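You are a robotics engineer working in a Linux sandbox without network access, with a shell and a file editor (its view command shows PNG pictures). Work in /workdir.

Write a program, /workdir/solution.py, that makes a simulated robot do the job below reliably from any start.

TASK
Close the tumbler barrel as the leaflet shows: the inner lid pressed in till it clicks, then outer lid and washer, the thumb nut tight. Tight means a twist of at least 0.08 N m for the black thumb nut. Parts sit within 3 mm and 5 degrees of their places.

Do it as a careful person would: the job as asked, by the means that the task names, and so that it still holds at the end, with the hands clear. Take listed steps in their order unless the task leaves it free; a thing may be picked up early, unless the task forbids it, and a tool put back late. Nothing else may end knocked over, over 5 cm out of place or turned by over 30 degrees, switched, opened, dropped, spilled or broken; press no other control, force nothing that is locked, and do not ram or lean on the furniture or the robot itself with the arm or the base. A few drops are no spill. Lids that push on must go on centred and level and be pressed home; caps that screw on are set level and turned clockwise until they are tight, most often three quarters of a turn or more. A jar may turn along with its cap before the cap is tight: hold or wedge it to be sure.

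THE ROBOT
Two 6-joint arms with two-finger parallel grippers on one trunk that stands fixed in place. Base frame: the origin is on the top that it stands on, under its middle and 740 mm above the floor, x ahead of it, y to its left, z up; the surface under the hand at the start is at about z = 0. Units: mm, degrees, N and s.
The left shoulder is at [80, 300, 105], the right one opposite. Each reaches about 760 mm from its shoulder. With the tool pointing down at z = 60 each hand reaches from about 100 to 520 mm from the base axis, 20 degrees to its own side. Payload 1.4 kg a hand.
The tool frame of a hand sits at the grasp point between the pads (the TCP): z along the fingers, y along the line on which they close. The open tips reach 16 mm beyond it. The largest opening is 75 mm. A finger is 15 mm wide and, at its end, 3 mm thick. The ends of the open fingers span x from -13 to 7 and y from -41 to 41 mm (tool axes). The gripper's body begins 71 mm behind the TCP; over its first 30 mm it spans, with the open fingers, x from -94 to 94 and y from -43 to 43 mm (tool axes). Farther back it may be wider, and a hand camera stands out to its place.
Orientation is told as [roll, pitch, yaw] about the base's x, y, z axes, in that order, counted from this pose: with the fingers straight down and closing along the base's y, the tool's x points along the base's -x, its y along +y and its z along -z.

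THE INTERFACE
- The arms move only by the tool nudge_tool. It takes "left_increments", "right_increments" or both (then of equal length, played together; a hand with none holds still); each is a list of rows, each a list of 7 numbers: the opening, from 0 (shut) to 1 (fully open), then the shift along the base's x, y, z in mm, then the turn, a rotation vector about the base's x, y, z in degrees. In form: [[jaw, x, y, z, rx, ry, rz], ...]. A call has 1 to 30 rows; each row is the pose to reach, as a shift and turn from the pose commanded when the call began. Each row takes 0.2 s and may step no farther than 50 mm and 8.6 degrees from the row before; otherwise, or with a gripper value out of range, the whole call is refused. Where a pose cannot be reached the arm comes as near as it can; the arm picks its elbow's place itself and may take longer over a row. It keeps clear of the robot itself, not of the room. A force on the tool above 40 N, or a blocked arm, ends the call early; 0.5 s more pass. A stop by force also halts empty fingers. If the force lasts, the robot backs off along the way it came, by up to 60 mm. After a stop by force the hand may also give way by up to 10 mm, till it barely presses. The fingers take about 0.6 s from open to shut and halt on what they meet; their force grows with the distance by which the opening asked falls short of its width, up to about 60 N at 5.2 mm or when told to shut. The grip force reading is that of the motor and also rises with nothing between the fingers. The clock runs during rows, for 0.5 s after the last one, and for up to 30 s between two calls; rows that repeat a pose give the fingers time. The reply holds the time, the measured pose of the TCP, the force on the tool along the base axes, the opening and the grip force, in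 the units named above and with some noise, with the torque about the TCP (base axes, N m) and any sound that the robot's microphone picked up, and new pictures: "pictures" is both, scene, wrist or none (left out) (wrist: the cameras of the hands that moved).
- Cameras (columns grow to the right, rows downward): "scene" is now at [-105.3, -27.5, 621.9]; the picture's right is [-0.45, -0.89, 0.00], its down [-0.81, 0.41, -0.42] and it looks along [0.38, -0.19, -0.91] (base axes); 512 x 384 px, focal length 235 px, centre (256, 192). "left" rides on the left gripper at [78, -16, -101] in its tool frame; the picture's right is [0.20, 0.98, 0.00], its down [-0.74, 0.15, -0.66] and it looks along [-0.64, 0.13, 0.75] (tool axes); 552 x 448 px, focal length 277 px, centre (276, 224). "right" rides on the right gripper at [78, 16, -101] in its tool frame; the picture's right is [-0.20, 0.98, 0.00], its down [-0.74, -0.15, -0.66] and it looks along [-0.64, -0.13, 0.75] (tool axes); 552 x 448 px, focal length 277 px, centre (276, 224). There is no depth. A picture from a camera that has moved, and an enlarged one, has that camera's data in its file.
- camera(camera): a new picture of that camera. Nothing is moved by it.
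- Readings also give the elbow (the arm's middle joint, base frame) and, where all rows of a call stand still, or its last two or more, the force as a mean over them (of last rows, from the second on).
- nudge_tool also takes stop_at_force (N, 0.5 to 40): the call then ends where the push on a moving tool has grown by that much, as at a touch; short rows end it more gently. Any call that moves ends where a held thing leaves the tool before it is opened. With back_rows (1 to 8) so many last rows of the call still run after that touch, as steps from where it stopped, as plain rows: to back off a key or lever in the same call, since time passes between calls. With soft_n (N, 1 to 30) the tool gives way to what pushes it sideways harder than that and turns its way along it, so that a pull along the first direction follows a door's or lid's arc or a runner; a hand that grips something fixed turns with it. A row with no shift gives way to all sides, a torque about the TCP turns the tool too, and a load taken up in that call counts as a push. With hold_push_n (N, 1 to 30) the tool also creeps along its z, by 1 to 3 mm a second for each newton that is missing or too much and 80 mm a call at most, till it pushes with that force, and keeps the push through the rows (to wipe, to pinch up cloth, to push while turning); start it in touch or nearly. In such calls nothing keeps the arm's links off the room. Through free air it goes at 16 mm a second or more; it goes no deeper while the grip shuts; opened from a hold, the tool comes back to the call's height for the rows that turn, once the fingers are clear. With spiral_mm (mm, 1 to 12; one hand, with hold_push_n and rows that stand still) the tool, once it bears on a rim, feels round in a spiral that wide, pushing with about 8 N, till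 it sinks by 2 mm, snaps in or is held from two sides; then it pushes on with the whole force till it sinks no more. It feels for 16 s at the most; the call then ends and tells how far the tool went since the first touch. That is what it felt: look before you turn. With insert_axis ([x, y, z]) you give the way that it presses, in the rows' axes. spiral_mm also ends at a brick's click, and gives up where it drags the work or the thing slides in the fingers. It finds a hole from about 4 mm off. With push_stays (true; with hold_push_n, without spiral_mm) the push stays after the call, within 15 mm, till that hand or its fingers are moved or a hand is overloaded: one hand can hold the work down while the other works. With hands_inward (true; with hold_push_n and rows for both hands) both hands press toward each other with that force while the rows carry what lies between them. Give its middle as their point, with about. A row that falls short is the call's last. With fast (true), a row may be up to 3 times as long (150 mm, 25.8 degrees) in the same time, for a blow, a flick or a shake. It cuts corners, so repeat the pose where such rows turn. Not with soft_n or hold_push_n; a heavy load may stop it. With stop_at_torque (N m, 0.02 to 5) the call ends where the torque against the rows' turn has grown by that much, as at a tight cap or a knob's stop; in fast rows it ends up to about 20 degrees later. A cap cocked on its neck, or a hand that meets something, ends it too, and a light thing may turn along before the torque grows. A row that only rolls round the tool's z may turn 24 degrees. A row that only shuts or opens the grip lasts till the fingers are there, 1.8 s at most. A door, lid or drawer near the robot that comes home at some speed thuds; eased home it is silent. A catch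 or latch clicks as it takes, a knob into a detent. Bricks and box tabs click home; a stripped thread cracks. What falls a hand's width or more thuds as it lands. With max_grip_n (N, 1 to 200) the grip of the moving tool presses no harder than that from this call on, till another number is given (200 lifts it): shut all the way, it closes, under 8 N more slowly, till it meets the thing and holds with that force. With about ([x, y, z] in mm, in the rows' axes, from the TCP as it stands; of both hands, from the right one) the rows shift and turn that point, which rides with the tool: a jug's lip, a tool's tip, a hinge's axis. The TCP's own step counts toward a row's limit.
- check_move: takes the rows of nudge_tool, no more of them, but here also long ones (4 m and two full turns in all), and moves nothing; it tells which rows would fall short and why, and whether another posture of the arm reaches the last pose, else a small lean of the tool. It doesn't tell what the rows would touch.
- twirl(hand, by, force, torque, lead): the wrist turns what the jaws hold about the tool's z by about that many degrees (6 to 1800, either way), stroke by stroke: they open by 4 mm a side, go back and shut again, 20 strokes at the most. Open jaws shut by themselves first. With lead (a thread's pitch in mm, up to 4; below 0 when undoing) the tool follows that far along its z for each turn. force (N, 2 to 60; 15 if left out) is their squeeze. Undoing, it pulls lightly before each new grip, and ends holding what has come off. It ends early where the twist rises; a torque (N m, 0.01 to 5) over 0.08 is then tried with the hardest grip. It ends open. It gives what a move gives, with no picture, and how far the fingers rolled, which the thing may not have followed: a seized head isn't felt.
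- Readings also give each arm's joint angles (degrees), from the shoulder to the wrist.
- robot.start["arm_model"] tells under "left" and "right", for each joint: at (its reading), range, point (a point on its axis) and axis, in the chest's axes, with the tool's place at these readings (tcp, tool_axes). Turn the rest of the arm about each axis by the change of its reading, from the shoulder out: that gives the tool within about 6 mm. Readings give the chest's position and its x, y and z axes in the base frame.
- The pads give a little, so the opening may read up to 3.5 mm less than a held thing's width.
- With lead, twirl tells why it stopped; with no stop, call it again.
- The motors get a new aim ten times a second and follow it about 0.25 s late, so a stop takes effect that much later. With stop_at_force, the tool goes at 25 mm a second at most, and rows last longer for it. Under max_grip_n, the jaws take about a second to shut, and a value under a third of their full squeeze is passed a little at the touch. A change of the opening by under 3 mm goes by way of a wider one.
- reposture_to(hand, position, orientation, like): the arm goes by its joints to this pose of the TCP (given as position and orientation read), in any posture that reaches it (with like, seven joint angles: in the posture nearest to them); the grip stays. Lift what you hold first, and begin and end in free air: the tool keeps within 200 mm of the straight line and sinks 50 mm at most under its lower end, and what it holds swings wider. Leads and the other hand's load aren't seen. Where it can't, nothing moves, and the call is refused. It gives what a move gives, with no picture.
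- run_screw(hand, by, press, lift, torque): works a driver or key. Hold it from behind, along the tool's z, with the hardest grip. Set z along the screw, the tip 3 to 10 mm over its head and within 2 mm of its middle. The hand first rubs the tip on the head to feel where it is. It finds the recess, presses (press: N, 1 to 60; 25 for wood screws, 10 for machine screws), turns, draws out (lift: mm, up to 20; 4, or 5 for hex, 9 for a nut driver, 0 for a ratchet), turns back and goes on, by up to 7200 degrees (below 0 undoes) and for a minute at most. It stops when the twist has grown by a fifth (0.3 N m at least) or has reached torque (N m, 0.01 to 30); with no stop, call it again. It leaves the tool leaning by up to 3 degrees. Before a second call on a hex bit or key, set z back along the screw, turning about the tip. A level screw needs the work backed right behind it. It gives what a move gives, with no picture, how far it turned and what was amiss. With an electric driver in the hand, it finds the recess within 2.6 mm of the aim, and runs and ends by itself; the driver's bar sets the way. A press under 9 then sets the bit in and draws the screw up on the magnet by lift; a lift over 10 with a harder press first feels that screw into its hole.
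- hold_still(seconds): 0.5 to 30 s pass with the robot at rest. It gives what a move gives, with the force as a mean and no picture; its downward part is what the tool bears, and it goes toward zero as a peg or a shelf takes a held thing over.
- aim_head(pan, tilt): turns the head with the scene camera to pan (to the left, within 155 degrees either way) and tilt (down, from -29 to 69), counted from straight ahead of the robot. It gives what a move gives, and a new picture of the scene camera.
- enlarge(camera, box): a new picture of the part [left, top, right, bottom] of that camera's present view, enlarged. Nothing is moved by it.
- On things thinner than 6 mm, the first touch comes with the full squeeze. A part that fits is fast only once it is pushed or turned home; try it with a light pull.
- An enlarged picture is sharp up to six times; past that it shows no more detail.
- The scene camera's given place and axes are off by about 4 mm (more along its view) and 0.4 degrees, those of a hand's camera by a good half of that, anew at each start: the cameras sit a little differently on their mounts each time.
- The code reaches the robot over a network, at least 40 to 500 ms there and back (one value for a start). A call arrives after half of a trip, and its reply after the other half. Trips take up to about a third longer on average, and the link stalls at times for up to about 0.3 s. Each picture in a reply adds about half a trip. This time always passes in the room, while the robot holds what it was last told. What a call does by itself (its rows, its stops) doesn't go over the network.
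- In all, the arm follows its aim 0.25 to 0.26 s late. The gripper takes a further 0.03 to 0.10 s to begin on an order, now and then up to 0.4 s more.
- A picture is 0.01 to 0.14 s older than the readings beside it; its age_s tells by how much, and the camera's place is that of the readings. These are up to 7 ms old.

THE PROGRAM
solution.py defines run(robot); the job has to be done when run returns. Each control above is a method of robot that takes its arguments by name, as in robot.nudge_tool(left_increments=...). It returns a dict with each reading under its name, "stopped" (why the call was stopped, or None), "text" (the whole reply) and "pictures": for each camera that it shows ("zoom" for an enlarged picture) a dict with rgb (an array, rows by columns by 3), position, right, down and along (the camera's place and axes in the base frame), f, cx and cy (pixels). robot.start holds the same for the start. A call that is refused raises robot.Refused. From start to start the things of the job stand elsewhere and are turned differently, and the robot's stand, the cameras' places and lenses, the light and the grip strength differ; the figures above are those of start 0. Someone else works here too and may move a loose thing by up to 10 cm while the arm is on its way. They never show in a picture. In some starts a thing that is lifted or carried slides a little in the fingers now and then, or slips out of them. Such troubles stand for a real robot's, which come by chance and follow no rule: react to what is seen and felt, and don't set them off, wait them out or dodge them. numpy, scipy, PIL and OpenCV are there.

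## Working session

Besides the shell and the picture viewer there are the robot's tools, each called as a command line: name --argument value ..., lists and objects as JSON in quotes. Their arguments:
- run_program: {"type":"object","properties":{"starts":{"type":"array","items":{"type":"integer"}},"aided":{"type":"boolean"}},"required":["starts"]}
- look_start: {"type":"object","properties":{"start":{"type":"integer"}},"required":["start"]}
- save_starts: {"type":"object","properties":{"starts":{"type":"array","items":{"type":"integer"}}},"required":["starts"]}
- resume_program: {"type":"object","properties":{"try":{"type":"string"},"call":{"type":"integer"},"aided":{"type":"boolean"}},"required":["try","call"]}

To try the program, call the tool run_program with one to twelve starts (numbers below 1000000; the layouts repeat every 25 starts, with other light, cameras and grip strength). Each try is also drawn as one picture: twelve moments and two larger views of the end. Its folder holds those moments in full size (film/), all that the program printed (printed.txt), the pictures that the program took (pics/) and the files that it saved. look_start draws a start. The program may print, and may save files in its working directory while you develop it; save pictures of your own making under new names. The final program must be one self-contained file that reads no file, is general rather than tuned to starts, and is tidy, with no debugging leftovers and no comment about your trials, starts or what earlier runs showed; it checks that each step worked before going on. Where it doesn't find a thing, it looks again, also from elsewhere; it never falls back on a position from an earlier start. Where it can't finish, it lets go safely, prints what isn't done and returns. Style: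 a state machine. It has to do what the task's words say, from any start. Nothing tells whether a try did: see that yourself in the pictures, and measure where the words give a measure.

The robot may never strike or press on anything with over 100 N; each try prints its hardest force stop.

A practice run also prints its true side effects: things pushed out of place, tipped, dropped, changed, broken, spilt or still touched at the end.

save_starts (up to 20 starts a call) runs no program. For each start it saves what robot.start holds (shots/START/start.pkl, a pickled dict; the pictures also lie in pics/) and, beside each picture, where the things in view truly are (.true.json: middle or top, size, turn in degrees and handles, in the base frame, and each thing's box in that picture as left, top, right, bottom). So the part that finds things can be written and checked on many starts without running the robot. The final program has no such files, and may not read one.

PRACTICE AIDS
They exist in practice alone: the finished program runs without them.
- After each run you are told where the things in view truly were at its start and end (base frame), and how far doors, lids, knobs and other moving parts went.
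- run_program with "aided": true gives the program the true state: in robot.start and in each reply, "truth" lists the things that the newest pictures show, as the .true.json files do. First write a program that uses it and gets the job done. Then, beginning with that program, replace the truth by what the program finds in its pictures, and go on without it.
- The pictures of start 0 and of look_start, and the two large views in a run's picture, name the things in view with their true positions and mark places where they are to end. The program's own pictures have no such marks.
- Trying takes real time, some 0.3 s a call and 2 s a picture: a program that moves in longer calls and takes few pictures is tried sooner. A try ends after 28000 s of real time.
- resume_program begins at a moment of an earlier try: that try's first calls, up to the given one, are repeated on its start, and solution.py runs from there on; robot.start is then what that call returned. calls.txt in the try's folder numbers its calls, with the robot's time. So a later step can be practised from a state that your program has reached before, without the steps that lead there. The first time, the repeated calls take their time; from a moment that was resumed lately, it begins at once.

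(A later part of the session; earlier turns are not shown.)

```bash
cd /workdir && ls && cat mk.sh && wc -l src/* && cat src/i_job.py
```

```text
cal2.py
cal3.pkl
cal3.py
calib.py
dev.py
devtools.py
e1.py
e2.py
e3.py
e4.py
e5.py
e6.py
ed1.py
exp.py
lag.py
lay.pkl
lay.py
lay_old.pkl
log.txt
mk.sh
mkres.py
mont.py
off.py
pics
probe.py
probe2.pkl
res.py
rings.json
runs
shots
show.py
show2.py
sl.py
solution.py
src
src_old1
src_old2
src_old3
src_old4
st.py
start0
sv.py
sv2.py
sv3.py
t1.py
t10.py
t11.py
t12.py
t13.py
t14.py
t14b.py
t15.py
t16.py
t17.py
t18.py
t19.py
t2.py
t20.py
t21.py
t22.py
t23.py
t24.py
t25.py
t26.py
t27.py
t28.py
t29.py
t3.py
t30.py
t4.py
t5.py
t6.py
t7.py
t8.py
t9.py
unw.py
v
vc.py
vg.py
vl.py
x1.py
#!/bin/bash
cd /workdir; cat src/[a-z]_*.py "$@" > solution.py
   47 src/a_head.py
  314 src/b_vision.py
   48 src/c_shapes.py
   67 src/d_kin.py
  113 src/e_scene.py
  184 src/f_room.py
  276 src/g_arm.py
  315 src/h_hand.py
  525 src/i_job.py
 1889 total


# ---------------------------------------------------------------- the job

STEPS = {INNER: "the inner lid pressed in", OUTER: "the outer lid put on", WASHER: "the washer put on",
         NUT: "the thumb nut tightened"}
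HOVER = {INNER: 100.0, OUTER: 124.0, WASHER: 128.0, NUT: 126.0}     # of the part's foot, for the last look
FEEL = np.r_[0, np.linspace(1.8, 2.2, 5), np.linspace(3.2, 5, 12)]  # how far aside to feel for the way in
HEAD_POSES = ((-15, 60), (-40, 52), (10, 66))
TILTS = (0, 8, 14, -12, 20, -20, 28, 36, 44)
MOST_TROUBLES, MOST_TRIES = 10, 25      # in one step
TIGHT, NIP = 0.14, 8.0                  # N m, and the degrees by which the nut is turned beyond that
NUT_PUSH, NUT_GRIP = 13.0, 20.0
NUT_EASY = 12.0                         # a grip that lets the nut line up with the stud


class Job:
    """A state machine. Each state is a method that does one step, checks it, and gives the next state."""

    def __init__(self, robot):
        self.robot, self.room = robot, Room()
        self.hands = [Hand(robot, side, self.room) for side in ARM_AXIS]
        self.hand = self.hands[1]
        self.todo = list(STEPS)
        self.tilt, self.yaw, self.line = 0, 0.0, None
        self.origin = self.aside = None         # where the held part lay flat, and where it is to be set down
        self.astray = False                     # the part has left the hand, and may be on the barrel
        self.tight = False
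        self.troubles = self.tries = 0

    @property
    def part(self):
        if self.hand.load is not None:
            return self.hand.load[0]
        return UPTURNED if self.todo[0] is OUTER and UPTURNED in self.room.parts else self.todo[0]

    def seat(self):
        barrel = self.room.parts[self.room.barrel]
        return Sighting(barrel.at(SEAT[self.part]), barrel.axis)

    def run(self, state):
        while state is not None:
            try:
                state = state()
            except Exception as trouble:            # whatever it is, the arms must be brought to a safe end
                print(f"Trouble: {trouble}")
                self.troubles += 1
                state = (self.recover if self.troubles < MOST_TROUBLES else
                         self.give_up if self.troubles < MOST_TROUBLES + 3 else None)
        print("Not done: " + ", ".join(STEPS[part] for part in self.todo) if self.todo else "The barrel is closed.")

    # -- finding things

    def head_views(self, pan, tilt):
        """The head camera's whole picture, and a sharp one of the work area."""
        whole = self.robot.aim_head(pan=pan, tilt=tilt)["pictures"]["scene"]
        view = View(whole)
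        pixels = np.clip(view.project(grid([-70, 300, 660], [-550, 340], [0])), 0, view.size)
        tile = np.ceil((np.ptp(pixels, axis=0) / view.size).max() * view.size[0] / 8) * np.array([4, 3])
        corner = np.clip(np.rint((pixels.min(0) + pixels.max(0)) / 2 - tile), 0, view.size - 2 * tile)
        boxes = [[int(x) for x in (*(corner + tile * k), *(corner + tile * (k + 1)))] for k in grid([0, 1], [0, 1])]
        return view, stitch(whole, [self.robot.enlarge(camera="scene", box=box)["pictures"]["zoom"] for box in boxes])

    def hide_robot(self, view):
        self.room.block_fixtures(view)
        for hand in self.hands:
            view.block(balls=np.column_stack(hand.balls(hand.joints)))
        return view

    def missing(self):
        """What has yet to be found, the large things first."""
        wanted = [self.room.barrel] + [part for part in (INNER, OUTER, NUT, WASHER) if part in self.todo]
        return [shape for shape in wanted if not self.room.knows(shape)]

    def spot_parts(self, view, shapes, closer):
        """Finds the parts in a picture of the table. `closer` gives a second opinion on a doubtful one."""
        room = self.room

        def best_sighting(shape):
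            for pose in [p for p in candidates(view, shape, room.hints(shape)) if room.could_lie(shape, p)][:3]:
                if pose.support < 0.72 or pose.seen < 0.8:
                    pose = closer(shape, pose)
                rested = room.rested(shape, pose, view.pos)
                if (pose.support * min(pose.seen / 0.7, 1) > GOOD_FIT and room.could_lie(shape, rested)
                        and norm(rested.foot - pose.foot) < 0.3 * norm(rested.foot - view.pos)):
                    return rested
            return Sighting([0, 0, 0])

        for wanted in shapes:
            for shape in set(room.parts) - room.stale:
                view.block(np.concatenate([circle(room.parts[shape], r + 2, z) for r, top in shape.bulk for z in (0, top)]))
            forms = (OUTER, UPTURNED) if wanted is OUTER and self.troubles else (wanted,)
            shape, pose = max(((form, best_sighting(form)) for form in forms), key=lambda found: found[1].support)
            if pose.support:
                room.put(shape, pose, 3.0)

    def look_round(self, shapes):
        """Looks for parts in the whole picture of the hand's camera."""
        view = self.hand.overview()
        self.room.block_fixtures(view)
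        self.spot_parts(view, shapes, lambda shape, pose: self.hand.find(shape, pose, 10))

    def survey(self):
        """With both arms drawn back, the head looks for what is missing."""
        room = self.room
        if room.leaflet is None:
            reply = self.robot.aim_head(pan=20 - 10 * self.troubles, tilt=55) if self.troubles else self.robot.start
            room.leaflet = find_leaflet(View(reply["pictures"]["scene"]))
        if room.leaflet is None:
            raise Trouble("the leaflet is not seen")
        for hand in self.hands:
            hand.park()

        def closer(shape, pose):
            box = whole.box(pose.at(shape.shoulder / 2), shape.radius + 35)
            if box is None:
                return pose
            close = self.hide_robot(View(self.robot.enlarge(camera="scene", box=box)["pictures"]["zoom"]))
            return locate(close, shape, pose, 25, lean_doubt(shape), 8)

        for pan, tilt in HEAD_POSES:
            whole, view = self.head_views(pan, tilt)
            self.hide_robot(view)
            if room.board is None:
                room.board = find_board(view)
            self.spot_parts(view, self.missing(), closer)
            if not self.missing() and room.board is not None:
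                break
        if room.board is None:
            raise Trouble("the board is not seen")
        return self.proceed(self.sweep)

    def proceed(self, search):
        """The next state; `search` if the barrel or the next part has to be found first."""
        if not self.room.knows(self.room.barrel):
            return search
        return self.search_barrel if self.astray else self.choose if self.room.knows(self.todo[0]) else search

    def sweep(self):
        """What the head does not see, the hands' cameras look for all over the table."""
        for hand in sorted(self.hands, key=lambda hand: hand is not self.hand):
            self.use(hand)
            for x, y in grid([40, 230, 420], [-450, -280, -110, 60, 230]):
                joints = hand.viewpoint(OUTER, Sighting([x, y, 0]), lowest=120)
                if joints is not None:
                    hand.travel(joints, exact=False)
                    self.look_round(self.missing())
                    if self.proceed(None):
                        return self.proceed(None)
        self.room.misses.clear()
        raise Trouble(f"the {self.missing()[0].name} is nowhere to be seen")

    def search_barrel(self):
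        """Looks whether a part that has left the fingers lies on the barrel."""
        hand, room, shape = self.hand, self.room, self.todo[0]
        hand.set_opening(FULL_OPENING)
        barrel = room.parts[room.barrel]
        joints = hand.viewpoint(room.barrel, barrel, unlike=[hand.joints], lowest=60)
        if joints is not None:
            hand.travel(joints)
            seen = max((hand.find(form, barrel, 15) for form in (room.barrel, AFTER[shape])), key=lambda pose: pose.support)
            if seen.support > GOOD_FIT:
                barrel = room.update(room.barrel, seen)
            for height, spread in ((SEAT[shape], 6), (ENTRY[shape], 8), (82, 45)):
                pose = hand.find(shape, Sighting(barrel.at(height)), spread, 20)
                if pose.support > GOOD_FIT and pose.seen > 0.55 and room.on_barrel(pose):
                    room.put(shape, pose)
                    self.astray = False
                    return self.next_part if self.sits(pose) else self.choose
            if seen.support < FAIR_FIT:
                hand.miss(room.barrel)
        self.astray = False
        return self.proceed(self.survey)

    # -- bringing a part to the barrel

    def use(self, hand):
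        if hand is not self.hand:
            self.hand.park()
            self.hand = hand

    def hold_for(self, pose, tilt):
        return nominal_hold(self.part, tilt, flat=not self.room.on_rib(pose))

    def take_merit(self, hand, pose, tilt):
        ignore = (self.room.barrel,) if self.room.on_barrel(pose) else ()
        return hand.best_yaw(self.part, self.hold_for(pose, tilt), pose, [0, self.part.grip.rise], ignore)

    def fit_merits(self, hand, held):
        """The merit of each yaw for putting the part on the barrel, and for turning it if it is the nut."""
        shape, seat, ignore = self.part, self.seat(), (self.room.barrel,)
        merits = hand.rate_stances(shape, held, seat, YAWS, [0, HOVER[shape] - SEAT[shape]], ignore)
        if shape is NUT:
            turning = hand.rate_stances(shape, nominal_hold(shape), seat, YAWS, [0, 6], ignore)
            merits = np.min([merits] + [np.roll(turning, k) for k in range(-4, 5)], 0)
        return merits

    def choose(self):
        """Chooses the hand and its lean. A part that no hand can both take and fit is first set aside."""
        shape, pose = self.part, self.room.parts[self.part]
        self.tries += 1
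        if self.tries > MOST_TRIES:
            return self.give_up

        def merit(hand, tilt, stance_merit):
            return stance_merit + 5 * hand.ready - 0.55 * abs(tilt)

        takes = {(hand, tilt): merit(hand, tilt, self.take_merit(hand, pose, tilt)[1]) for hand in self.hands for tilt in TILTS}
        fits = {(hand, tilt): merit(hand, tilt, 0 if shape is UPTURNED else self.fit_merits(hand, self.hold_for(pose, tilt)).max())
                for hand, tilt in takes if abs(tilt) <= shape.grip.lean}
        direct, taker, fitter = max(fits, key=lambda way: takes[way] + fits[way]), max(takes, key=takes.get), max(fits, key=fits.get)
        if not np.isfinite(takes[taker] + fits[fitter]):
            self.room.forget(shape)
            raise Trouble(f"the {shape.name} cannot be brought to the barrel")
        self.aside = None
        if takes[direct] + fits[direct] < takes[taker] + fits[fitter] - 35:
            self.aside = self.spot_for(taker[0], self.hold_for(pose, taker[1]), fitter[0])
        if self.aside is None and not np.isfinite(takes[direct] + fits[direct]):
            raise Trouble(f"there is no place to set the {shape.name} down")
        hand, self.tilt = direct if self.aside is None else taker
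        self.use(hand)
        if not hand.ready:
            hand.get_bearings()
            return self.choose
        return self.pick

    def spot_for(self, hand, held, taker):
        """A free place where one hand can set the part down and the other, or the same, take it upright; or None."""
        def merit(spot):
            return (hand.best_yaw(self.part, held, spot, [0, 35])[1] + self.take_merit(taker, spot, 0)[1] + spot.foot[2]
                    + 0.5 * min(self.room.to_things(spot.foot, (self.part,)) - self.part.radius, 40)
                    - 0.02 * norm(spot.foot - self.room.parts[self.room.barrel].foot))

        spots = [Sighting(spot) for spot in self.room.free_spots(self.part)
                 if 120 < norm(spot - ARM_AXIS[taker.side]) < 480 and 120 < norm(spot - ARM_AXIS[hand.side]) < 540]
        spot = max(spots[::len(spots) // 60 + 1], key=merit, default=None)
        return spot if spot is not None and np.isfinite(merit(spot)) else None

    def pick(self):
        hand, room, shape = self.hand, self.room, self.part
        hand.set_opening(shape.grip.width + PLAY)
        pose = room.parts[shape]
        hold, (yaw, _) = self.hold_for(pose, self.tilt), self.take_merit(hand, pose, self.tilt)
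        axes, tcp = stance(hold, pose, yaw)
        hand.travel(hand.joints_for(axes, tcp + pose.axis * shape.grip.rise))
        for height, spread in ((14, 15), (4, 4)):
            before, pose = pose, hand.sight(shape, spread)
            if pose is None:
                hand.miss(shape)
            if norm(pose.foot - before.foot) > 12 or angle(pose.axis, before.axis) > 8:
                return self.choose
            axes, tcp = stance(hold, pose, yaw)
            hand.move(axes, tcp + pose.axis * height, 0.25 * height)
        if hand.lower(axes, tcp, pose.axis) > 4.5:
            raise Trouble(f"the fingers do not get down beside the {shape.name}")
        hand.ease()
        held = pose.within(*hand.pose())
        if not hand.grip(shape):
            raise Trouble(f"the fingers missed the {shape.name}")
        hand.load, self.origin = (shape, held), pose if room.stays[shape].level else None
        del room.parts[shape]
        if shape is NUT and self.is_in(pose):
            return self.screw
        hand.rise(max(STUD_TOP + 10 - pose.foot[2], 20) if room.on_barrel(pose) else 35)
        held = hand.check_load()
        if shape is UPTURNED:
            return self.turn_over
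        if shape is not WASHER and (hold.foot - held.foot) @ held.axis > 4.5:
            raise Trouble(f"the {shape.name} hangs by the very fingertips")
        return self.set_aside if self.aside else self.carry

    def set_aside(self):
        """Sets the part down where that is planned, else where it came from, else on any free place."""
        hand, shape = self.hand, self.part
        spot, self.aside = self.aside or self.origin or self.spot_for(hand, hand.load[1], hand), None
        yaw, merit = hand.best_yaw(shape, hand.load[1], spot, [0, 30]) if spot else (0, -np.inf)
        if not np.isfinite(merit):
            self.origin = None
            raise Trouble(f"there is no place to set the {shape.name} down")
        hand.travel(hand.joints_for(*stance(hand.load[1], Sighting(spot.at(30), spot.axis), yaw)))
        hand.measure_load()
        axes, tcp = stance(hand.load[1], spot, yaw)
        hand.move(axes, tcp + spot.axis * 10, 1 if shape is WASHER else 2)
        hand.lower(axes, tcp - spot.axis * 8, spot.axis)
        self.room.put(shape, hand.release())
        hand.rise(shape.grip.rise)
        return self.proceed(self.survey)

    def turn_over(self):
        """Stands the upturned lid on its rim, and draws the rim's top back till the lid falls right side up."""
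        hand, width = self.hand, 2 * UPTURNED.radius
        leans = np.radians(np.linspace(-18, 40, 16))

        def on_edge(drawn=0.0):
            """The place where the lid will lie, in the frame of a tool that has been drawn back."""
            held = hand.load[1]
            down = unit(np.cross(held.axis, np.cross(held.foot, held.axis)))
            level = turn(np.cross(down, held.axis) * np.degrees(leans[0]))
            return Sighting(held.at(11) + down * width / 2 + level @ held.axis * (width / 2 - drawn), -level @ down)

        def merits(spot):
            return np.min([hand.rate_stances(UPTURNED, on_edge(drawn), spot, YAWS, [-18, 15]) for drawn in (0, 50, 100)], 0)

        spots = [Sighting(spot) for spot in self.room.free_spots(UPTURNED)]
        spot = max(spots[::len(spots) // 60 + 1], default=None,
                   key=lambda s: merits(s).max() + 0.5 * min(self.room.to_things(s.foot), width)
                   - 0.03 * norm(s.foot - hand.pose()[1]))
        if spot is None or not np.isfinite(merits(spot).max()):
            raise Trouble("there is no room to turn the outer lid over")
        yaw = YAWS[merits(spot).argmax()]
        hand.travel(hand.joints_for(*stance(on_edge(), Sighting(spot.at(20)), yaw)))
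        hand.check_load()
        axes, tcp = stance(on_edge(), spot, yaw)
        back = stance(on_edge(1), spot, yaw)[1] - tcp
        hand.move(axes, tcp + UP * 10, 2)
        hand.lower(axes, tcp - UP * 15, UP)
        hand.push(-UP * 3)
        hand.load = None
        hand.grip(UPTURNED, 4.0)
        arc = width * (np.outer(np.sin(leans), back) + np.outer(np.cos(leans) - 0.15 * leans, UP))      # pressing ever harder
        hand.play(np.column_stack([arc - arc[0], np.zeros_like(arc)]))
        hand.set_opening(10.0)
        hand.move(axes, tcp + back * 100 - UP * 10, 10)
        return self.survey

    def carry(self):
        """Takes the part to where the barrel is seen beside it, and then over the barrel."""
        hand, room, shape = self.hand, self.room, self.part
        for look_first in (True, False):
            held = hand.load[1]
            merits = self.fit_merits(hand, held)
            if not np.isfinite(merits.max()):
                raise Trouble(f"the {shape.name} cannot be fitted as it is held")
            self.yaw, seat = YAWS[merits.argmax()], self.seat()
            axes, tcp = stance(held, Sighting(seat.at(HOVER[shape] - SEAT[shape]), seat.axis), self.yaw)
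            shy = np.cross(axes[:, 1], seat.axis) * (12 if shape in (WASHER, NUT) else 0)      # to leave the stud in view
            hover = hand.joints_for(axes, tcp + shy)
            if joint_room(hover) < -1:
                hover = hand.joints_for(axes, tcp)
            beside = hand.viewpoint(room.barrel, room.parts[room.barrel], near=hover) if look_first else None
            hand.travel(hover if beside is None else beside)
            hand.check_load()
            if beside is not None and hand.sight(room.barrel, 15) is None:
                hand.miss(room.barrel)
        return self.insert

    def aim(self):
        """The held part's seat, from a last look past it: at the stud's tip where that shows, else at the barrel."""
        hand, shape, stack = self.hand, self.part, self.room.barrel
        barrel = self.room.parts[stack]
        small = shape in (WASHER, NUT)
        pose = hand.find(stack, barrel, 3, *((2, 10) if small else (0.1, 0.1)))
        if pose.support < 0.4 or norm(pose.at(80) - barrel.at(80)) > 8:
            hand.miss(stack)
        top = pose.at(80) + barrel.axis * (STUD_TOP - 80)
        if small:
            tip = hand.find(STUD_TIP, Sighting(top, barrel.axis), 2.5, 0.1, 0.01)
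            top = tip.foot if tip.support > GOOD_FIT else top
        return Sighting(top - barrel.axis * (STUD_TOP - SEAT[shape]), barrel.axis)

    def insert(self):
        """Lowers the part into the barrel or over the stud. If it meets an edge, it feels about for the way in."""
        hand, shape = self.hand, self.part
        seat, entry = self.aim(), ENTRY[shape] - SEAT[shape]
        up = seat.axis
        if shape is NUT:
            hand.grip(NUT, NUT_EASY)
        for k, aside in enumerate(FEEL):
            axes, tcp = stance(hand.load[1], seat, self.yaw)
            tcp = tcp + turn(up * 140 * k) @ np.cross(axes[:, 1], up) * aside
            if norm(np.cross(hand.pose()[1] - tcp, up)) > 6:
                hand.move(axes, tcp + up * (HOVER[shape] - SEAT[shape] - 3), 2)
            hand.move(axes, tcp + up * (entry + 4), 0.5)
            hand.lower(axes, tcp + up * (entry - 8), up)
            hand.sink(axes, tcp, up, 9 if shape is INNER else 5.5)
            self.line = axes, tcp
            if shape is INNER and self.room.clicked:
                return self.let_go
            left = (hand.check_load().moved(*hand.pose()).foot - seat.foot) @ up
            if left < entry - 5:
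                return self.press if shape is INNER else self.screw if shape is NUT else self.let_go
            hand.ease()
            hand.rise(entry + 5 - left, up)
        raise Trouble(f"the {shape.name} does not go in")

    def snap_in(self):
        """Presses ever harder on the inner lid, or on its stud, till it clicks."""
        for force in range(11, 36, 3):
            if not self.room.clicked:
                self.hand.push(-self.seat().axis * force, self.line)
        if not self.room.clicked:
            raise Trouble("the inner lid does not click")

    def press(self):
        self.snap_in()
        return self.let_go

    def let_go(self):
        self.astray = True
        if self.hand.load is not None:
            self.hand.release()
        self.hand.rise(142 - self.hand.pose()[1][2])
        return self.inspect

    def is_in(self, pose):
        """Whether the part is in the barrel's mouth or over the stud."""
        seat = self.seat()
        off = pose.foot - seat.foot
        return norm(np.cross(off, seat.axis)) < 3.5 and off @ seat.axis < ENTRY[self.part] - SEAT[self.part] - 5

    def sits(self, pose):
        """Whether the part is where it belongs, and as fast as it should be."""
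        seat = self.seat()
        return (pose.support > GOOD_FIT and self.is_in(pose) and abs((pose.foot - seat.foot) @ seat.axis) < 3
                and angle(pose.axis, seat.axis) < (12 if self.part is WASHER else 4)
                and {INNER: self.room.clicked, NUT: self.room.clicked and self.tight}.get(self.part, True))

    def inspect(self):
        hand, room, shape = self.hand, self.room, self.part
        barrel = hand.find(AFTER[shape], room.parts[room.barrel], 6)
        if barrel.support > GOOD_FIT:
            room.update(room.barrel, barrel)
        if not self.sits(hand.find(shape, self.seat(), 5)):
            raise Trouble(f"the {shape.name} does not sit where it belongs")
        return self.next_part

    def next_part(self):
        shape = self.todo.pop(0)
        self.room.parts.pop(shape, None)
        self.room.rebuild(AFTER[shape])
        self.astray, self.troubles, self.tries = False, 0, 0
        return self.proceed(self.survey) if self.todo else self.finish

    # -- the nut

    def screw(self):
        """Turns the nut clockwise, stroke by stroke and pressing on it, till it resists twice in a row."""
        hand, hold, up = self.hand, nominal_hold(NUT), self.seat().axis
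        self.astray, self.tight, resisted = True, False, False
        nut = Sighting(hand.release().foot, up)
        yaw = yaw_of(hold, nut, hand.pose()[0])
        hand.move(*stance(hold, nut, yaw), 3)
        for stroke in range(40):
            first, last = free_arc(hand.rate_stances(NUT, hold, nut, YAWS, [0, 3], (self.room.barrel,)), yaw)
            if resisted:
                first = min(first, max(yaw, last + 50))
                last = max(last, first - 50)
            hand.wheel(hold, nut, yaw, first)
            seen = hand.find(NUT, nut, 3, 1, 3)
            if seen.support < GOOD_FIT:
                seen = hand.find(NUT, nut, 12, 1, 3)
            nut = Sighting(seen.at(9) - up * 9 if seen.support > GOOD_FIT else nut.foot, up)
            self.line = stance(hold, nut, first)
            hand.move(*self.line, 0.6)
            if not hand.grip(NUT, NUT_GRIP):
                raise Trouble("the fingers missed the nut")
            if stroke > 2 and not self.room.clicked:    # the inner lid has come loose: the nut serves as its handle
                hand.grip(NUT)
                hand.rise(7, up)
                self.snap_in()
            push = min(8 + stroke / 2, NUT_PUSH)        # it keeps the barrel from turning along
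            hand.push(-up * push, self.line)
            stopped = hand.wheel(hold, nut, first, last, 2.0 if resisted else 8.0, push, stop_at_torque=TIGHT)
            yaw, again, resisted = yaw_of(hold, nut, hand.pose()[0]), resisted, "torque" in (stopped or "")
            self.tight = again and resisted and abs(wrap(first - yaw)) < 25 and self.room.clicked
            if self.tight:
                hand.grip(NUT)
                hand.wheel(hold, nut, yaw, yaw - NIP, 2.0, NUT_PUSH)
            hand.ease()
            hand.set_opening(NUT.grip.width + 12)
            if self.tight:
                return self.let_go
        raise Trouble("the nut does not get tight")

    # -- endings

    def finish(self):
        for hand in self.hands:
            hand.park()

    def recover(self):
        """Gets the hand into free air. What it still holds is put back, to be taken anew."""
        hand, room = self.hand, self.room
        hand.ease()
        if hand.load is not None and (not hand.holds(self.part) or self.part is INNER and room.clicked):
            hand.load, self.astray = None, True
        if hand.load is None and hand.opening < 1:
            hand.set_opening(float(hand.read("grip_width")) + PLAY)
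        if hand.clearance(hand.joints) < 15 or self.astray:
            hand.rise(45)
        if hand.load is None:
            return self.proceed(self.survey) if room.board is not None else self.survey
        if room.barrel in room.stale:
            self.look_round([room.barrel])
        self.aside = None
        return self.set_aside

    def give_up(self):
        """Sets down what is in the hand, and draws the arms back."""
        hand = self.hand
        if self.troubles <= MOST_TROUBLES and self.recover() == self.set_aside:
            self.set_aside()
        if hand.load is not None:
            axes, tcp = hand.pose()
            hand.lower(axes, tcp * [1, 1, 0], UP, 5)
            hand.release()
            hand.rise(45)
        return self.finish


def free_arc(merits, yaw):
    """The ends of the run of workable yaws around the given one: the anticlockwise end first."""
    def end(way):
        steps = yaw + way * np.arange(0, 240, 6.0)
        good = merits[np.rint((wrap(steps) + 180) / 6).astype(int) % len(merits)] > 15
        return steps[max(np.r_[good, False].argmin() - 1, 0)]

    first, last = end(1), end(-1)
    spare = max(first - last - 180, 0) / 2
    return first - spare, last + spare


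def run(robot):
    job = Job(robot)
    job.run(job.survey)
```

```bash
cd /workdir && cat src/a_head.py src/c_shapes.py src/g_arm.py
```

```text
from collections import namedtuple

import cv2
import numpy as np
from scipy.optimize import least_squares
from scipy.spatial.transform import Rotation

UP = np.array([0.0, 0.0, 1.0])
DOWN = np.diag([-1.0, 1.0, -1.0])       # tool axes with the fingers straight down


def unit(v):
    v = np.asarray(v, float)
    return v / max(np.linalg.norm(v), 1e-12)


def norm(v):
    return float(np.linalg.norm(v))


def turn(vector):
    """Rotation matrix of a rotation vector in degrees."""
    return Rotation.from_rotvec(np.radians(vector)).as_matrix()


def turn_vector(matrix):
    return np.degrees(Rotation.from_matrix(matrix).as_rotvec())


def angle(a, b):
    return float(np.degrees(np.arctan2(norm(np.cross(a, b)), np.dot(a, b))))


def swing(a, b):
    """The shortest rotation that takes direction a to direction b."""
    return turn(unit(np.cross(a, b)) * angle(a, b))


def across(axis):
    """Two unit vectors at right angles to the axis and to each other."""
    u = unit(np.cross([0.0, 1.0, 0.0] if abs(axis[1]) < 0.9 else [1.0, 0.0, 0.0], axis))
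    return u, np.cross(axis, u)


def wrap(degrees):
    return (degrees + 180.0) % 360.0 - 180.0



# ---------------------------------------------------------------- the parts

# How a part is taken: its width there, the height of the fingertips and of the approach above that, the squeeze,
# the most that the fingers may lean when they fit it, and how far from its axis they close.
Grip = namedtuple("Grip", "width tips rise force lean off", defaults=[0.0])
INNER = Shape("inner lid", [(36.5, 7), (9, 18), (3, 44)],
              rings=[(33.25, 6.7, "all", "to red", 1), (36.55, 5.5, "far", "red", 0.7), (36.4, 0.9, "near", "red", 0.4),
                     (9, 6.6, "near", "dark", 0.6), (9, 17.4, "near", "bright", 0.6)],
              face=("steel", 14, 29, 7), solids=[(9, 7, 18), (3.7, 18, 44)], grip=Grip(18, 8, 55, 40, 20))
OUTER = Shape("outer lid", [(45.5, 8), (14, 19)],
              rings=[(45.2, 7.7, "far", "rim", 1), (45.2, 7.9, "near", "rim", 1), (13.45, 18.9, "far", "rim", 0.4),
                     (13.5, 18.85, "near", "rim", 0.5), (3.95, 18.9, "all", "dark", 0.7)],
              face=("steel", 22, 41, 8), grip=Grip(28, 8.8, 40, 40, 28))
UPTURNED = Shape("outer lid", [(45.5, 19)],
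                 rings=[(45.4, 19.2, "far", "bright", 1), (45.2, 19, "near", "bright", 0.8), (43.2, 18.9, "far", "dark", 0.8),
                        (43.1, 13.7, "far", "bright", 0.6), (10.2, 12.9, "far", "any", 1), (10.2, 13.9, "near", "any", 1)],
                 face=("steel", 16, 38, 13), slack=0.6, grip=Grip(2.5, 12.5, 35, 25, 20, 44.2))
WASHER = Shape("washer", [(10, 2)],
               rings=[(10, 1.5, "far", "brass", 1), (10, 0.55, "near", "brass", 1),
                      (3.25, 1.3, "near", "to brass", 0.7), (3.3, 0.7, "far", "to brass", 0.7)],
               gleam=[(9.4, 2, "all", "bright", 1), (3.8, 2, "all", "dark", 1)],
               face=("brass", 5, 8, 2), grip=Grip(19.5, -2.0, 35, 25, 14))
NUT = Shape("thumb nut", [(14.4, 14)],
            rings=[(14.1, 13.4, "far", "dark", 1), (14.1, 4.5, "near", "dark", 1), (3.35, 13.6, "all", "dark", 0.7)],
            face=("black", 5, 11, 14), sides=[(14.1, 6, 12.5, "dark", 0.5)], slack=1.0, grip=Grip(27.5, 4.5, 40, 40, 20))
STUD_TIP = Shape("stud", [(2.1, 0)], rings=[(2.1, 0, "all", "rim", 1)], slack=0.3)
STUD_TOP = 112.0
# The height of each part's foot above the barrel's: where it belongs, and where it has to find its way in.
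SEAT = {INNER: 68.0, OUTER: 74.0, WASHER: 93.0, NUT: 95.0}
ENTRY = {INNER: 80.0, OUTER: 97.0, WASHER: STUD_TOP, NUT: STUD_TOP}


def seated(shape, count):
    """The first rings of a part, at its seat on the barrel."""
    return [(r, z + SEAT[shape], *rest) for r, z, *rest in shape.rings[:count]]


BAND = [(42, 1.6, "near", "dark", 0.4), (42.35, 25.3, "near", "orange", 1), (42.15, 49.5, "near", "to orange", 1)]
MOUTH = [(42, 78.5, "far", "dark", 1)]
BARREL = Shape("barrel", [(42, 80)], BAND + MOUTH + [(32, 67.7, "far", "dark", 0.5), (37, 78.2, "far", "dark", 0.3)],
               sides=[(42, 54, 78, "dark", 1)])
WITH_INNER = Shape("barrel", [(42, 80), (9, 85), (3, STUD_TOP)], BAND + MOUTH + seated(INNER, 1),
                   sides=BARREL.sides, solids=[(3.7, 85, STUD_TOP)])
WITH_OUTER = Shape("barrel", [(45.5, 82), (14, 95), (3, STUD_TOP)], BAND + seated(OUTER, 2), solids=[(45.5, 74, 82)])
CLOSED = Shape("barrel", [(45.5, 82), (14, STUD_TOP)], WITH_OUTER.rings, solids=WITH_OUTER.solids)
AFTER = {INNER: WITH_INNER, OUTER: WITH_OUTER, WASHER: WITH_OUTER, NUT: CLOSED}      # the barrel with each part on

# ---------------------------------------------------------------- moving an arm

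FULL_OPENING = 75.0
LINK_BALLS = 10
TIP = 15.0                              # the fingertips lie this far beyond the TCP
PARKED = {"left": np.array([0.0, -25, 85, 85, 0, -50]), "right": np.array([0.0, -25, 85, 85, 0, 50])}
STIFFNESS = np.array([80.0, 80.0, 80.0, 40.0, 40.0, 15.0])      # of the joints, N m per radian
# What may be amiss in the readings: six joint offsets, the wrist's sag, and a shift.
ERROR_SIZES = np.array([0.7, 1.3, 1.3, 3.5, 1.5, 3.0, 0.8, 7.0, 7.0, 4.0])
USUAL_ERRORS = np.array([0, 0, 0, 0, 0, 0, -1.8, 0, 0, 0])


class Trouble(Exception):
    """A step did not work out."""


class Arm:
    """Moves one arm by where its tool truly is: the readings are corrected by what its camera has seen."""

    def __init__(self, robot, side, room):
        self.robot, self.side, self.room = robot, side, room
        self.reading = robot.start
        self.first_joints = self.joints
        self.opening = FULL_OPENING
        self.errors = USUAL_ERRORS.copy()
        self.margin = 40.0
        self.chance = np.random.default_rng(0)
        self.load = None
        self.vias = np.array([PARKED[side]] * 2)        # the joints by which it last went round something
        self.barred = []                # read poses that the robot has refused as too near to its body
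        self.aim = self.read_pose       # the command, counted from the last reading in free air

    # -- readings and their errors

    def read(self, name):
        return np.array(self.reading[f"{self.side}_{name}"], float)

    @property
    def read_pose(self):
        return Rotation.from_euler("xyz", self.read("orientation"), degrees=True).as_matrix() @ DOWN, self.read("position")

    @property
    def joints(self):
        return inverse(self.side, *self.read_pose)

    def bent(self, joints, errors):
        true = joints + errors[:6]
        true[..., 3] += errors[6] * np.radians(joints[..., 1:4].sum(-1) - 180)
        return true

    def shift(self, errors):
        """The readings are about right where the arm began."""
        return (errors[7:10] + forward(self.side, self.first_joints)[1]
                - forward(self.side, self.bent(self.first_joints, errors))[1])

    def pose(self, joints=None, errors=None):
        """The true tool axes and TCP."""
        errors = self.errors if errors is None else errors
        axes, tcp, _ = forward(self.side, self.bent(self.joints if joints is None else joints, errors))
        return axes, tcp + self.shift(errors)

    def joints_for(self, axes, tcp):
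        true = inverse(self.side, axes, tcp - self.shift(self.errors))
        joints = true
        for _ in range(3):
            joints = joints + true - self.bent(joints, self.errors)
        return joints

    # -- keeping clear

    def balls(self, joints, opening=None):
        """Middles and radii of balls that cover the links (the first LINK_BALLS of them), the hand and its load."""
        axes, tcp = self.pose(joints)
        shoulder, elbow, wrist = (p[..., None, :] for p in forward(self.side, joints)[2])
        hand = hand_balls(self.side, opening or max(self.opening, float(self.read("grip_width"))))
        if self.load is not None:
            shape, held = self.load
            hand = np.vstack([hand, np.column_stack([circle(held, shape.radius - 5, shape.shoulder / 2, 8), np.full(8, 7.0)])])
        t = np.linspace(0, 1, LINK_BALLS // 2)[:, None]
        middles = [shoulder + (elbow - shoulder) * t, elbow + (wrist - elbow) * t,
                   tcp[..., None, :] + np.einsum("...ij,kj->...ki", axes, hand[:, :3])]
        return np.concatenate(middles, -2), np.r_[35, 35, 35, 45, 55, 55, 50, 45, 42, 42, hand[:, 3]]

    def clearance(self, joints, ignore=(), opening=None, ground=True):
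        """The least gap between the arm with its load and anything else, for one or many sets of joints."""
        points, radii = self.balls(np.nan_to_num(joints), opening)
        own = to_segment(points[..., LINK_BALLS:, :], points[..., :1, :], points[..., 4:5, :]) - 25 - radii[LINK_BALLS:]
        points, radii = points[..., 3:, :], radii[3:]
        distance = self.room.to_things(points, (*ignore, self.load and self.load[0]))
        other = ARM_AXIS["left" if self.side == "right" else "right"]
        distance = np.minimum(distance, to_box(points, other + [70, 0, 300], [220, 60, 300]))
        if ground:
            distance = np.minimum(distance, self.room.to_ground(points))
        return np.minimum(own.min(-1), (distance - radii).min(-1))

    def to_barred(self, joints):
        """How far the hand is from the nearest pose that the robot has refused, for many sets of joints."""
        axes, tcp, _ = forward(self.side, joints)
        apart = [np.linalg.norm(tcp - barred[1] + (axes - barred[0]) @ [-70, 0, -70], axis=-1) for barred in self.barred]
        return np.min([np.full(tcp.shape[:-1], 1e3), *apart], 0)

    def plan(self, goal):
        """Joints to pass on a short way to the goal that keeps clear of everything, and the load level."""
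        start = self.joints
        ends = np.array([start, goal])
        need = min(0.6 * self.margin, self.clearance(ends).min() - 3)

        def rate(vias, count):
            """The cost and the least gap of each way, from so many samples of its three legs."""
            t = np.linspace(0, 1, count)[:, None]
            corners = np.concatenate([np.tile(start, (len(vias), 1, 1)), vias, np.tile(goal, (len(vias), 1, 1))], 1)
            way = (corners[:, :-1, None] * (1 - t) + corners[:, 1:, None] * t).reshape(len(vias), -1, 6)
            gap = self.clearance(way)
            steps = np.linalg.norm(np.diff(way, axis=1) * [5, 5, 4, 3, 3, 1.5], axis=-1)
            lack = np.maximum(self.margin - gap, 0) + 8 * np.maximum(need + 2 - gap, 0)
            if self.load is not None:
                lack += 15 * np.linalg.norm((self.pose(way)[0] @ self.load[1].axis)[..., :2], axis=-1)
            cost = (steps * (1 + 0.3 * (lack[:, 1:] + lack[:, :-1]))).sum(1)
            return cost + 500 * np.maximum(need + 1 - gap.min(1), 0), gap.min(1)

        best = np.linspace(start, goal, 4)[1:3]
        if rate(best[None], 20)[1][0] > min(self.margin, need + 1 + 0.3 * self.margin * (need >= 0.6 * self.margin)):
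            return [goal]
        for count in (10, 20, 30):
            drawn_in = (PARKED[self.side] - ends) * [0, 1, 1, 1, 1, 0] * self.chance.random((90, 2, 1))
            vias = np.concatenate([ends + drawn_in, [best, self.vias[::-1]]])
            for spread in (20, 12, 25, 8, 5, 12, 3, 2, 0):
                best = vias[rate(vias, count)[0].argmin()]
                scatter = self.chance.normal(0, spread, (90, 2, 6)) * [1, 0.7, 0.7, 0.7, 0.5, 1.5]
                vias = np.clip(np.concatenate([best + scatter, [best]]), JOINT_LOW + 1, JOINT_HIGH - 1)
            if rate(best[None], 30)[1][0] >= need:
                self.vias = best
                return [*best, goal]
        raise Trouble(f"the {self.side} arm has no free way")

    # -- moving

    def play(self, rows, **options):
        """Runs rows of (shift, turn) and gives the reason for a stop, if any."""
        jaw = min(max(self.opening / FULL_OPENING, 0.0), 1.0)
        increments = [[jaw, *map(float, row)] for row in rows]
        self.reading = self.robot.nudge_tool(**{self.side + "_increments": increments}, **options)
        self.room.heard += str(self.reading.get("heard") or "")
        stopped = self.reading["stopped"]
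        self.aim = self.read_pose if stopped else (turn(rows[-1][3:]) @ self.aim[0], self.aim[1] + rows[-1][:3])
        if "robot's body" in self.reading["text"] and f"{len(rows)} (row" in self.reading["text"]:
            self.barred.append(self.read_pose)
        return stopped

    def poses_between(self, start, goal, pace):
        """Read poses on the straight way by the joints, a row apart; the last one is repeated."""
        for count in range(1, 200):
            axes, tcp, _ = forward(self.side, np.linspace(start, goal, count + 1))
            turns = turn_vector(axes[1:] @ axes[:-1].transpose(0, 2, 1))
            if np.linalg.norm(np.diff(tcp, axis=0), axis=1).max() <= pace and np.linalg.norm(turns, axis=1).max() <= 7.5:
                break
        return [*zip(axes[1:], tcp[1:]), (axes[-1], tcp[-1])]

    def follow(self, poses, **options):
        """Through read poses, one a row."""
        from_axes, origin = self.read_pose
        for first in range(0, len(poses), 30):
            part = poses[first:first + 30]
            stopped = self.play([np.r_[tcp - origin, turn_vector(axes @ from_axes.T)] for axes, tcp in part], **options)
            if stopped:
                return stopped
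            from_axes, origin = part[-1]
        return None

    def travel(self, goal, exact=True):
        """To the goal, round whatever is in the way."""
        corners = [self.joints, *self.plan(goal)]
        stopped = self.follow([pose for a, b in zip(corners, corners[1:]) for pose in self.poses_between(a, b, 35)])
        if stopped:
            raise Trouble(f"the {self.side} arm was stopped on its way: {stopped}")
        if exact and norm(self.pose()[1] - self.pose(goal)[1]) > 25:
            raise Trouble(f"the {self.side} arm fell short")
        self.aim = self.read_pose

    def set_opening(self, opening, **options):
        self.opening = opening
        return self.play([np.zeros(6)], **options)

    def park(self):
        if np.abs(self.joints - PARKED[self.side]).max() > 4:
            self.set_opening(4.0)
            self.travel(PARKED[self.side])

    def steps_to(self, joints, start):
        """The shift and turn from a read pose to one or many sets of joints."""
        if np.min(joint_room(joints)) < -3:
            raise Trouble(f"the {self.side} arm does not reach that far")
        axes, tcp, _ = forward(self.side, joints)
        return np.concatenate([tcp - start[1], turn_vector(axes @ start[0].T)], -1)

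    def step_to(self, axes, tcp):
        """The shift and turn of the readings that take the tool to a true pose."""
        return self.steps_to(self.joints_for(axes, tcp), self.read_pose)

    def nudge(self, step, pace=12.0):
        """Changes the command by a short step, in a straight line. A stretched arm is given time to stop swaying."""
        calm = 3 if norm((self.read("position") - ARM_AXIS[self.side])[:2]) > 430 else 1
        count = max(int(max(norm(step[:3]) / pace, norm(step[3:]) / 5)) + 1, calm)
        self.run_through([step * min(k / count, 1) for k in range(1, min(count + calm + 1, 31))])

    def run_through(self, rows):
        stopped = self.play(rows)
        if stopped:
            raise Trouble(f"the {self.side} arm was stopped: {stopped}")

    def move(self, axes, tcp, tolerance=1.5):
        """In a straight line through free air to a true pose, correcting for friction till it is met."""
        for attempt in range(9):
            step = self.step_to(axes, tcp)
            if attempt and norm(step[:3]) < tolerance and norm(step[3:]) < max(tolerance, 0.6):
                break
            if attempt > 2 and norm(step[:3]) > 4 + tolerance:
                break
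            self.nudge(step * (0.8 if attempt else 1))
        if norm(self.pose()[1] - tcp) > 3 + tolerance:
            raise Trouble(f"the {self.side} arm was held up")
        self.aim = self.read_pose

    def rise(self, height, up=UP):
        """Straight up by about that much, or as far as the arm reaches."""
        axes, tcp = self.pose()
        heights = np.linspace(0, max(height, 0), 13)
        within = joint_room(self.joints_for(axes[None].repeat(13, 0), tcp + np.outer(heights, up))) > -1
        self.move(axes, tcp + up * heights[max(np.r_[within, False].argmin() - 1, 0)], 3)

    def lower(self, axes, tcp, up, stride=2.5):
        """Step by step down the line through `tcp` along `up`, till there or till the tool bears on something.
        Gives the height that is left."""
        stalled, give = False, norm(self.steps_to(self.leading(self.joints, up * 2.5), self.read_pose)[:3])
        for count in range(40):
            now_axes, before = self.pose()
            height = (before - tcp) @ up
            if height < 0.3:
                break
            down = stride if stalled else min(stride, height + 0.2)
            step = self.step_to(now_axes, before - up * down)
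            self.nudge(step if stalled else step + 0.7 * self.step_to(axes, tcp + up * height))
            stalled = (before - self.pose()[1]) @ up < 0.4 * down
            if not stalled:
                self.aim = self.read_pose
            elif norm(self.aim[1] - self.read_pose[1]) > max(give, 3.5) + 2.5 * (count < 3):
                break
        return float((self.pose()[1] - tcp) @ up)

    def leading(self, joints, force):
        """The joints to command so that the soft arm, held at these joints, pushes with this force."""
        shifts = self.pose(joints[..., None, :] + 0.01 * np.eye(6))[1] - self.pose(joints)[1][..., None, :]
        return joints + np.degrees(shifts / np.radians(0.01) / 1000 @ force / STIFFNESS)

    def push(self, force, line=None, pace=4.0):
        """Bears with this force on what the tool touches, keeping to a line (tool axes, a point) if one is given."""
        joints = self.joints
        if line is not None:
            way = unit(force)
            joints = self.joints_for(line[0], line[1] + way * ((self.pose()[1] - line[1]) @ way))
        self.nudge(self.steps_to(self.leading(joints, force), self.aim), pace)

    def sink(self, axes, tcp, up, force):
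        """Pushes down the line through `tcp` till the tool goes no farther. Gives the height that is left."""
        for _ in range(12):
            before = self.pose()[1]
            self.push(-up * force, (axes, tcp))
            if (before - self.pose()[1]) @ up < 0.6 or (self.pose()[1] - tcp) @ up < -8:
                break
        return float((self.pose()[1] - tcp) @ up)

    def ease(self):
        """Takes all push away."""
        if norm(self.aim[1] - self.read_pose[1]) > 1:
            self.push(np.zeros(3))
```

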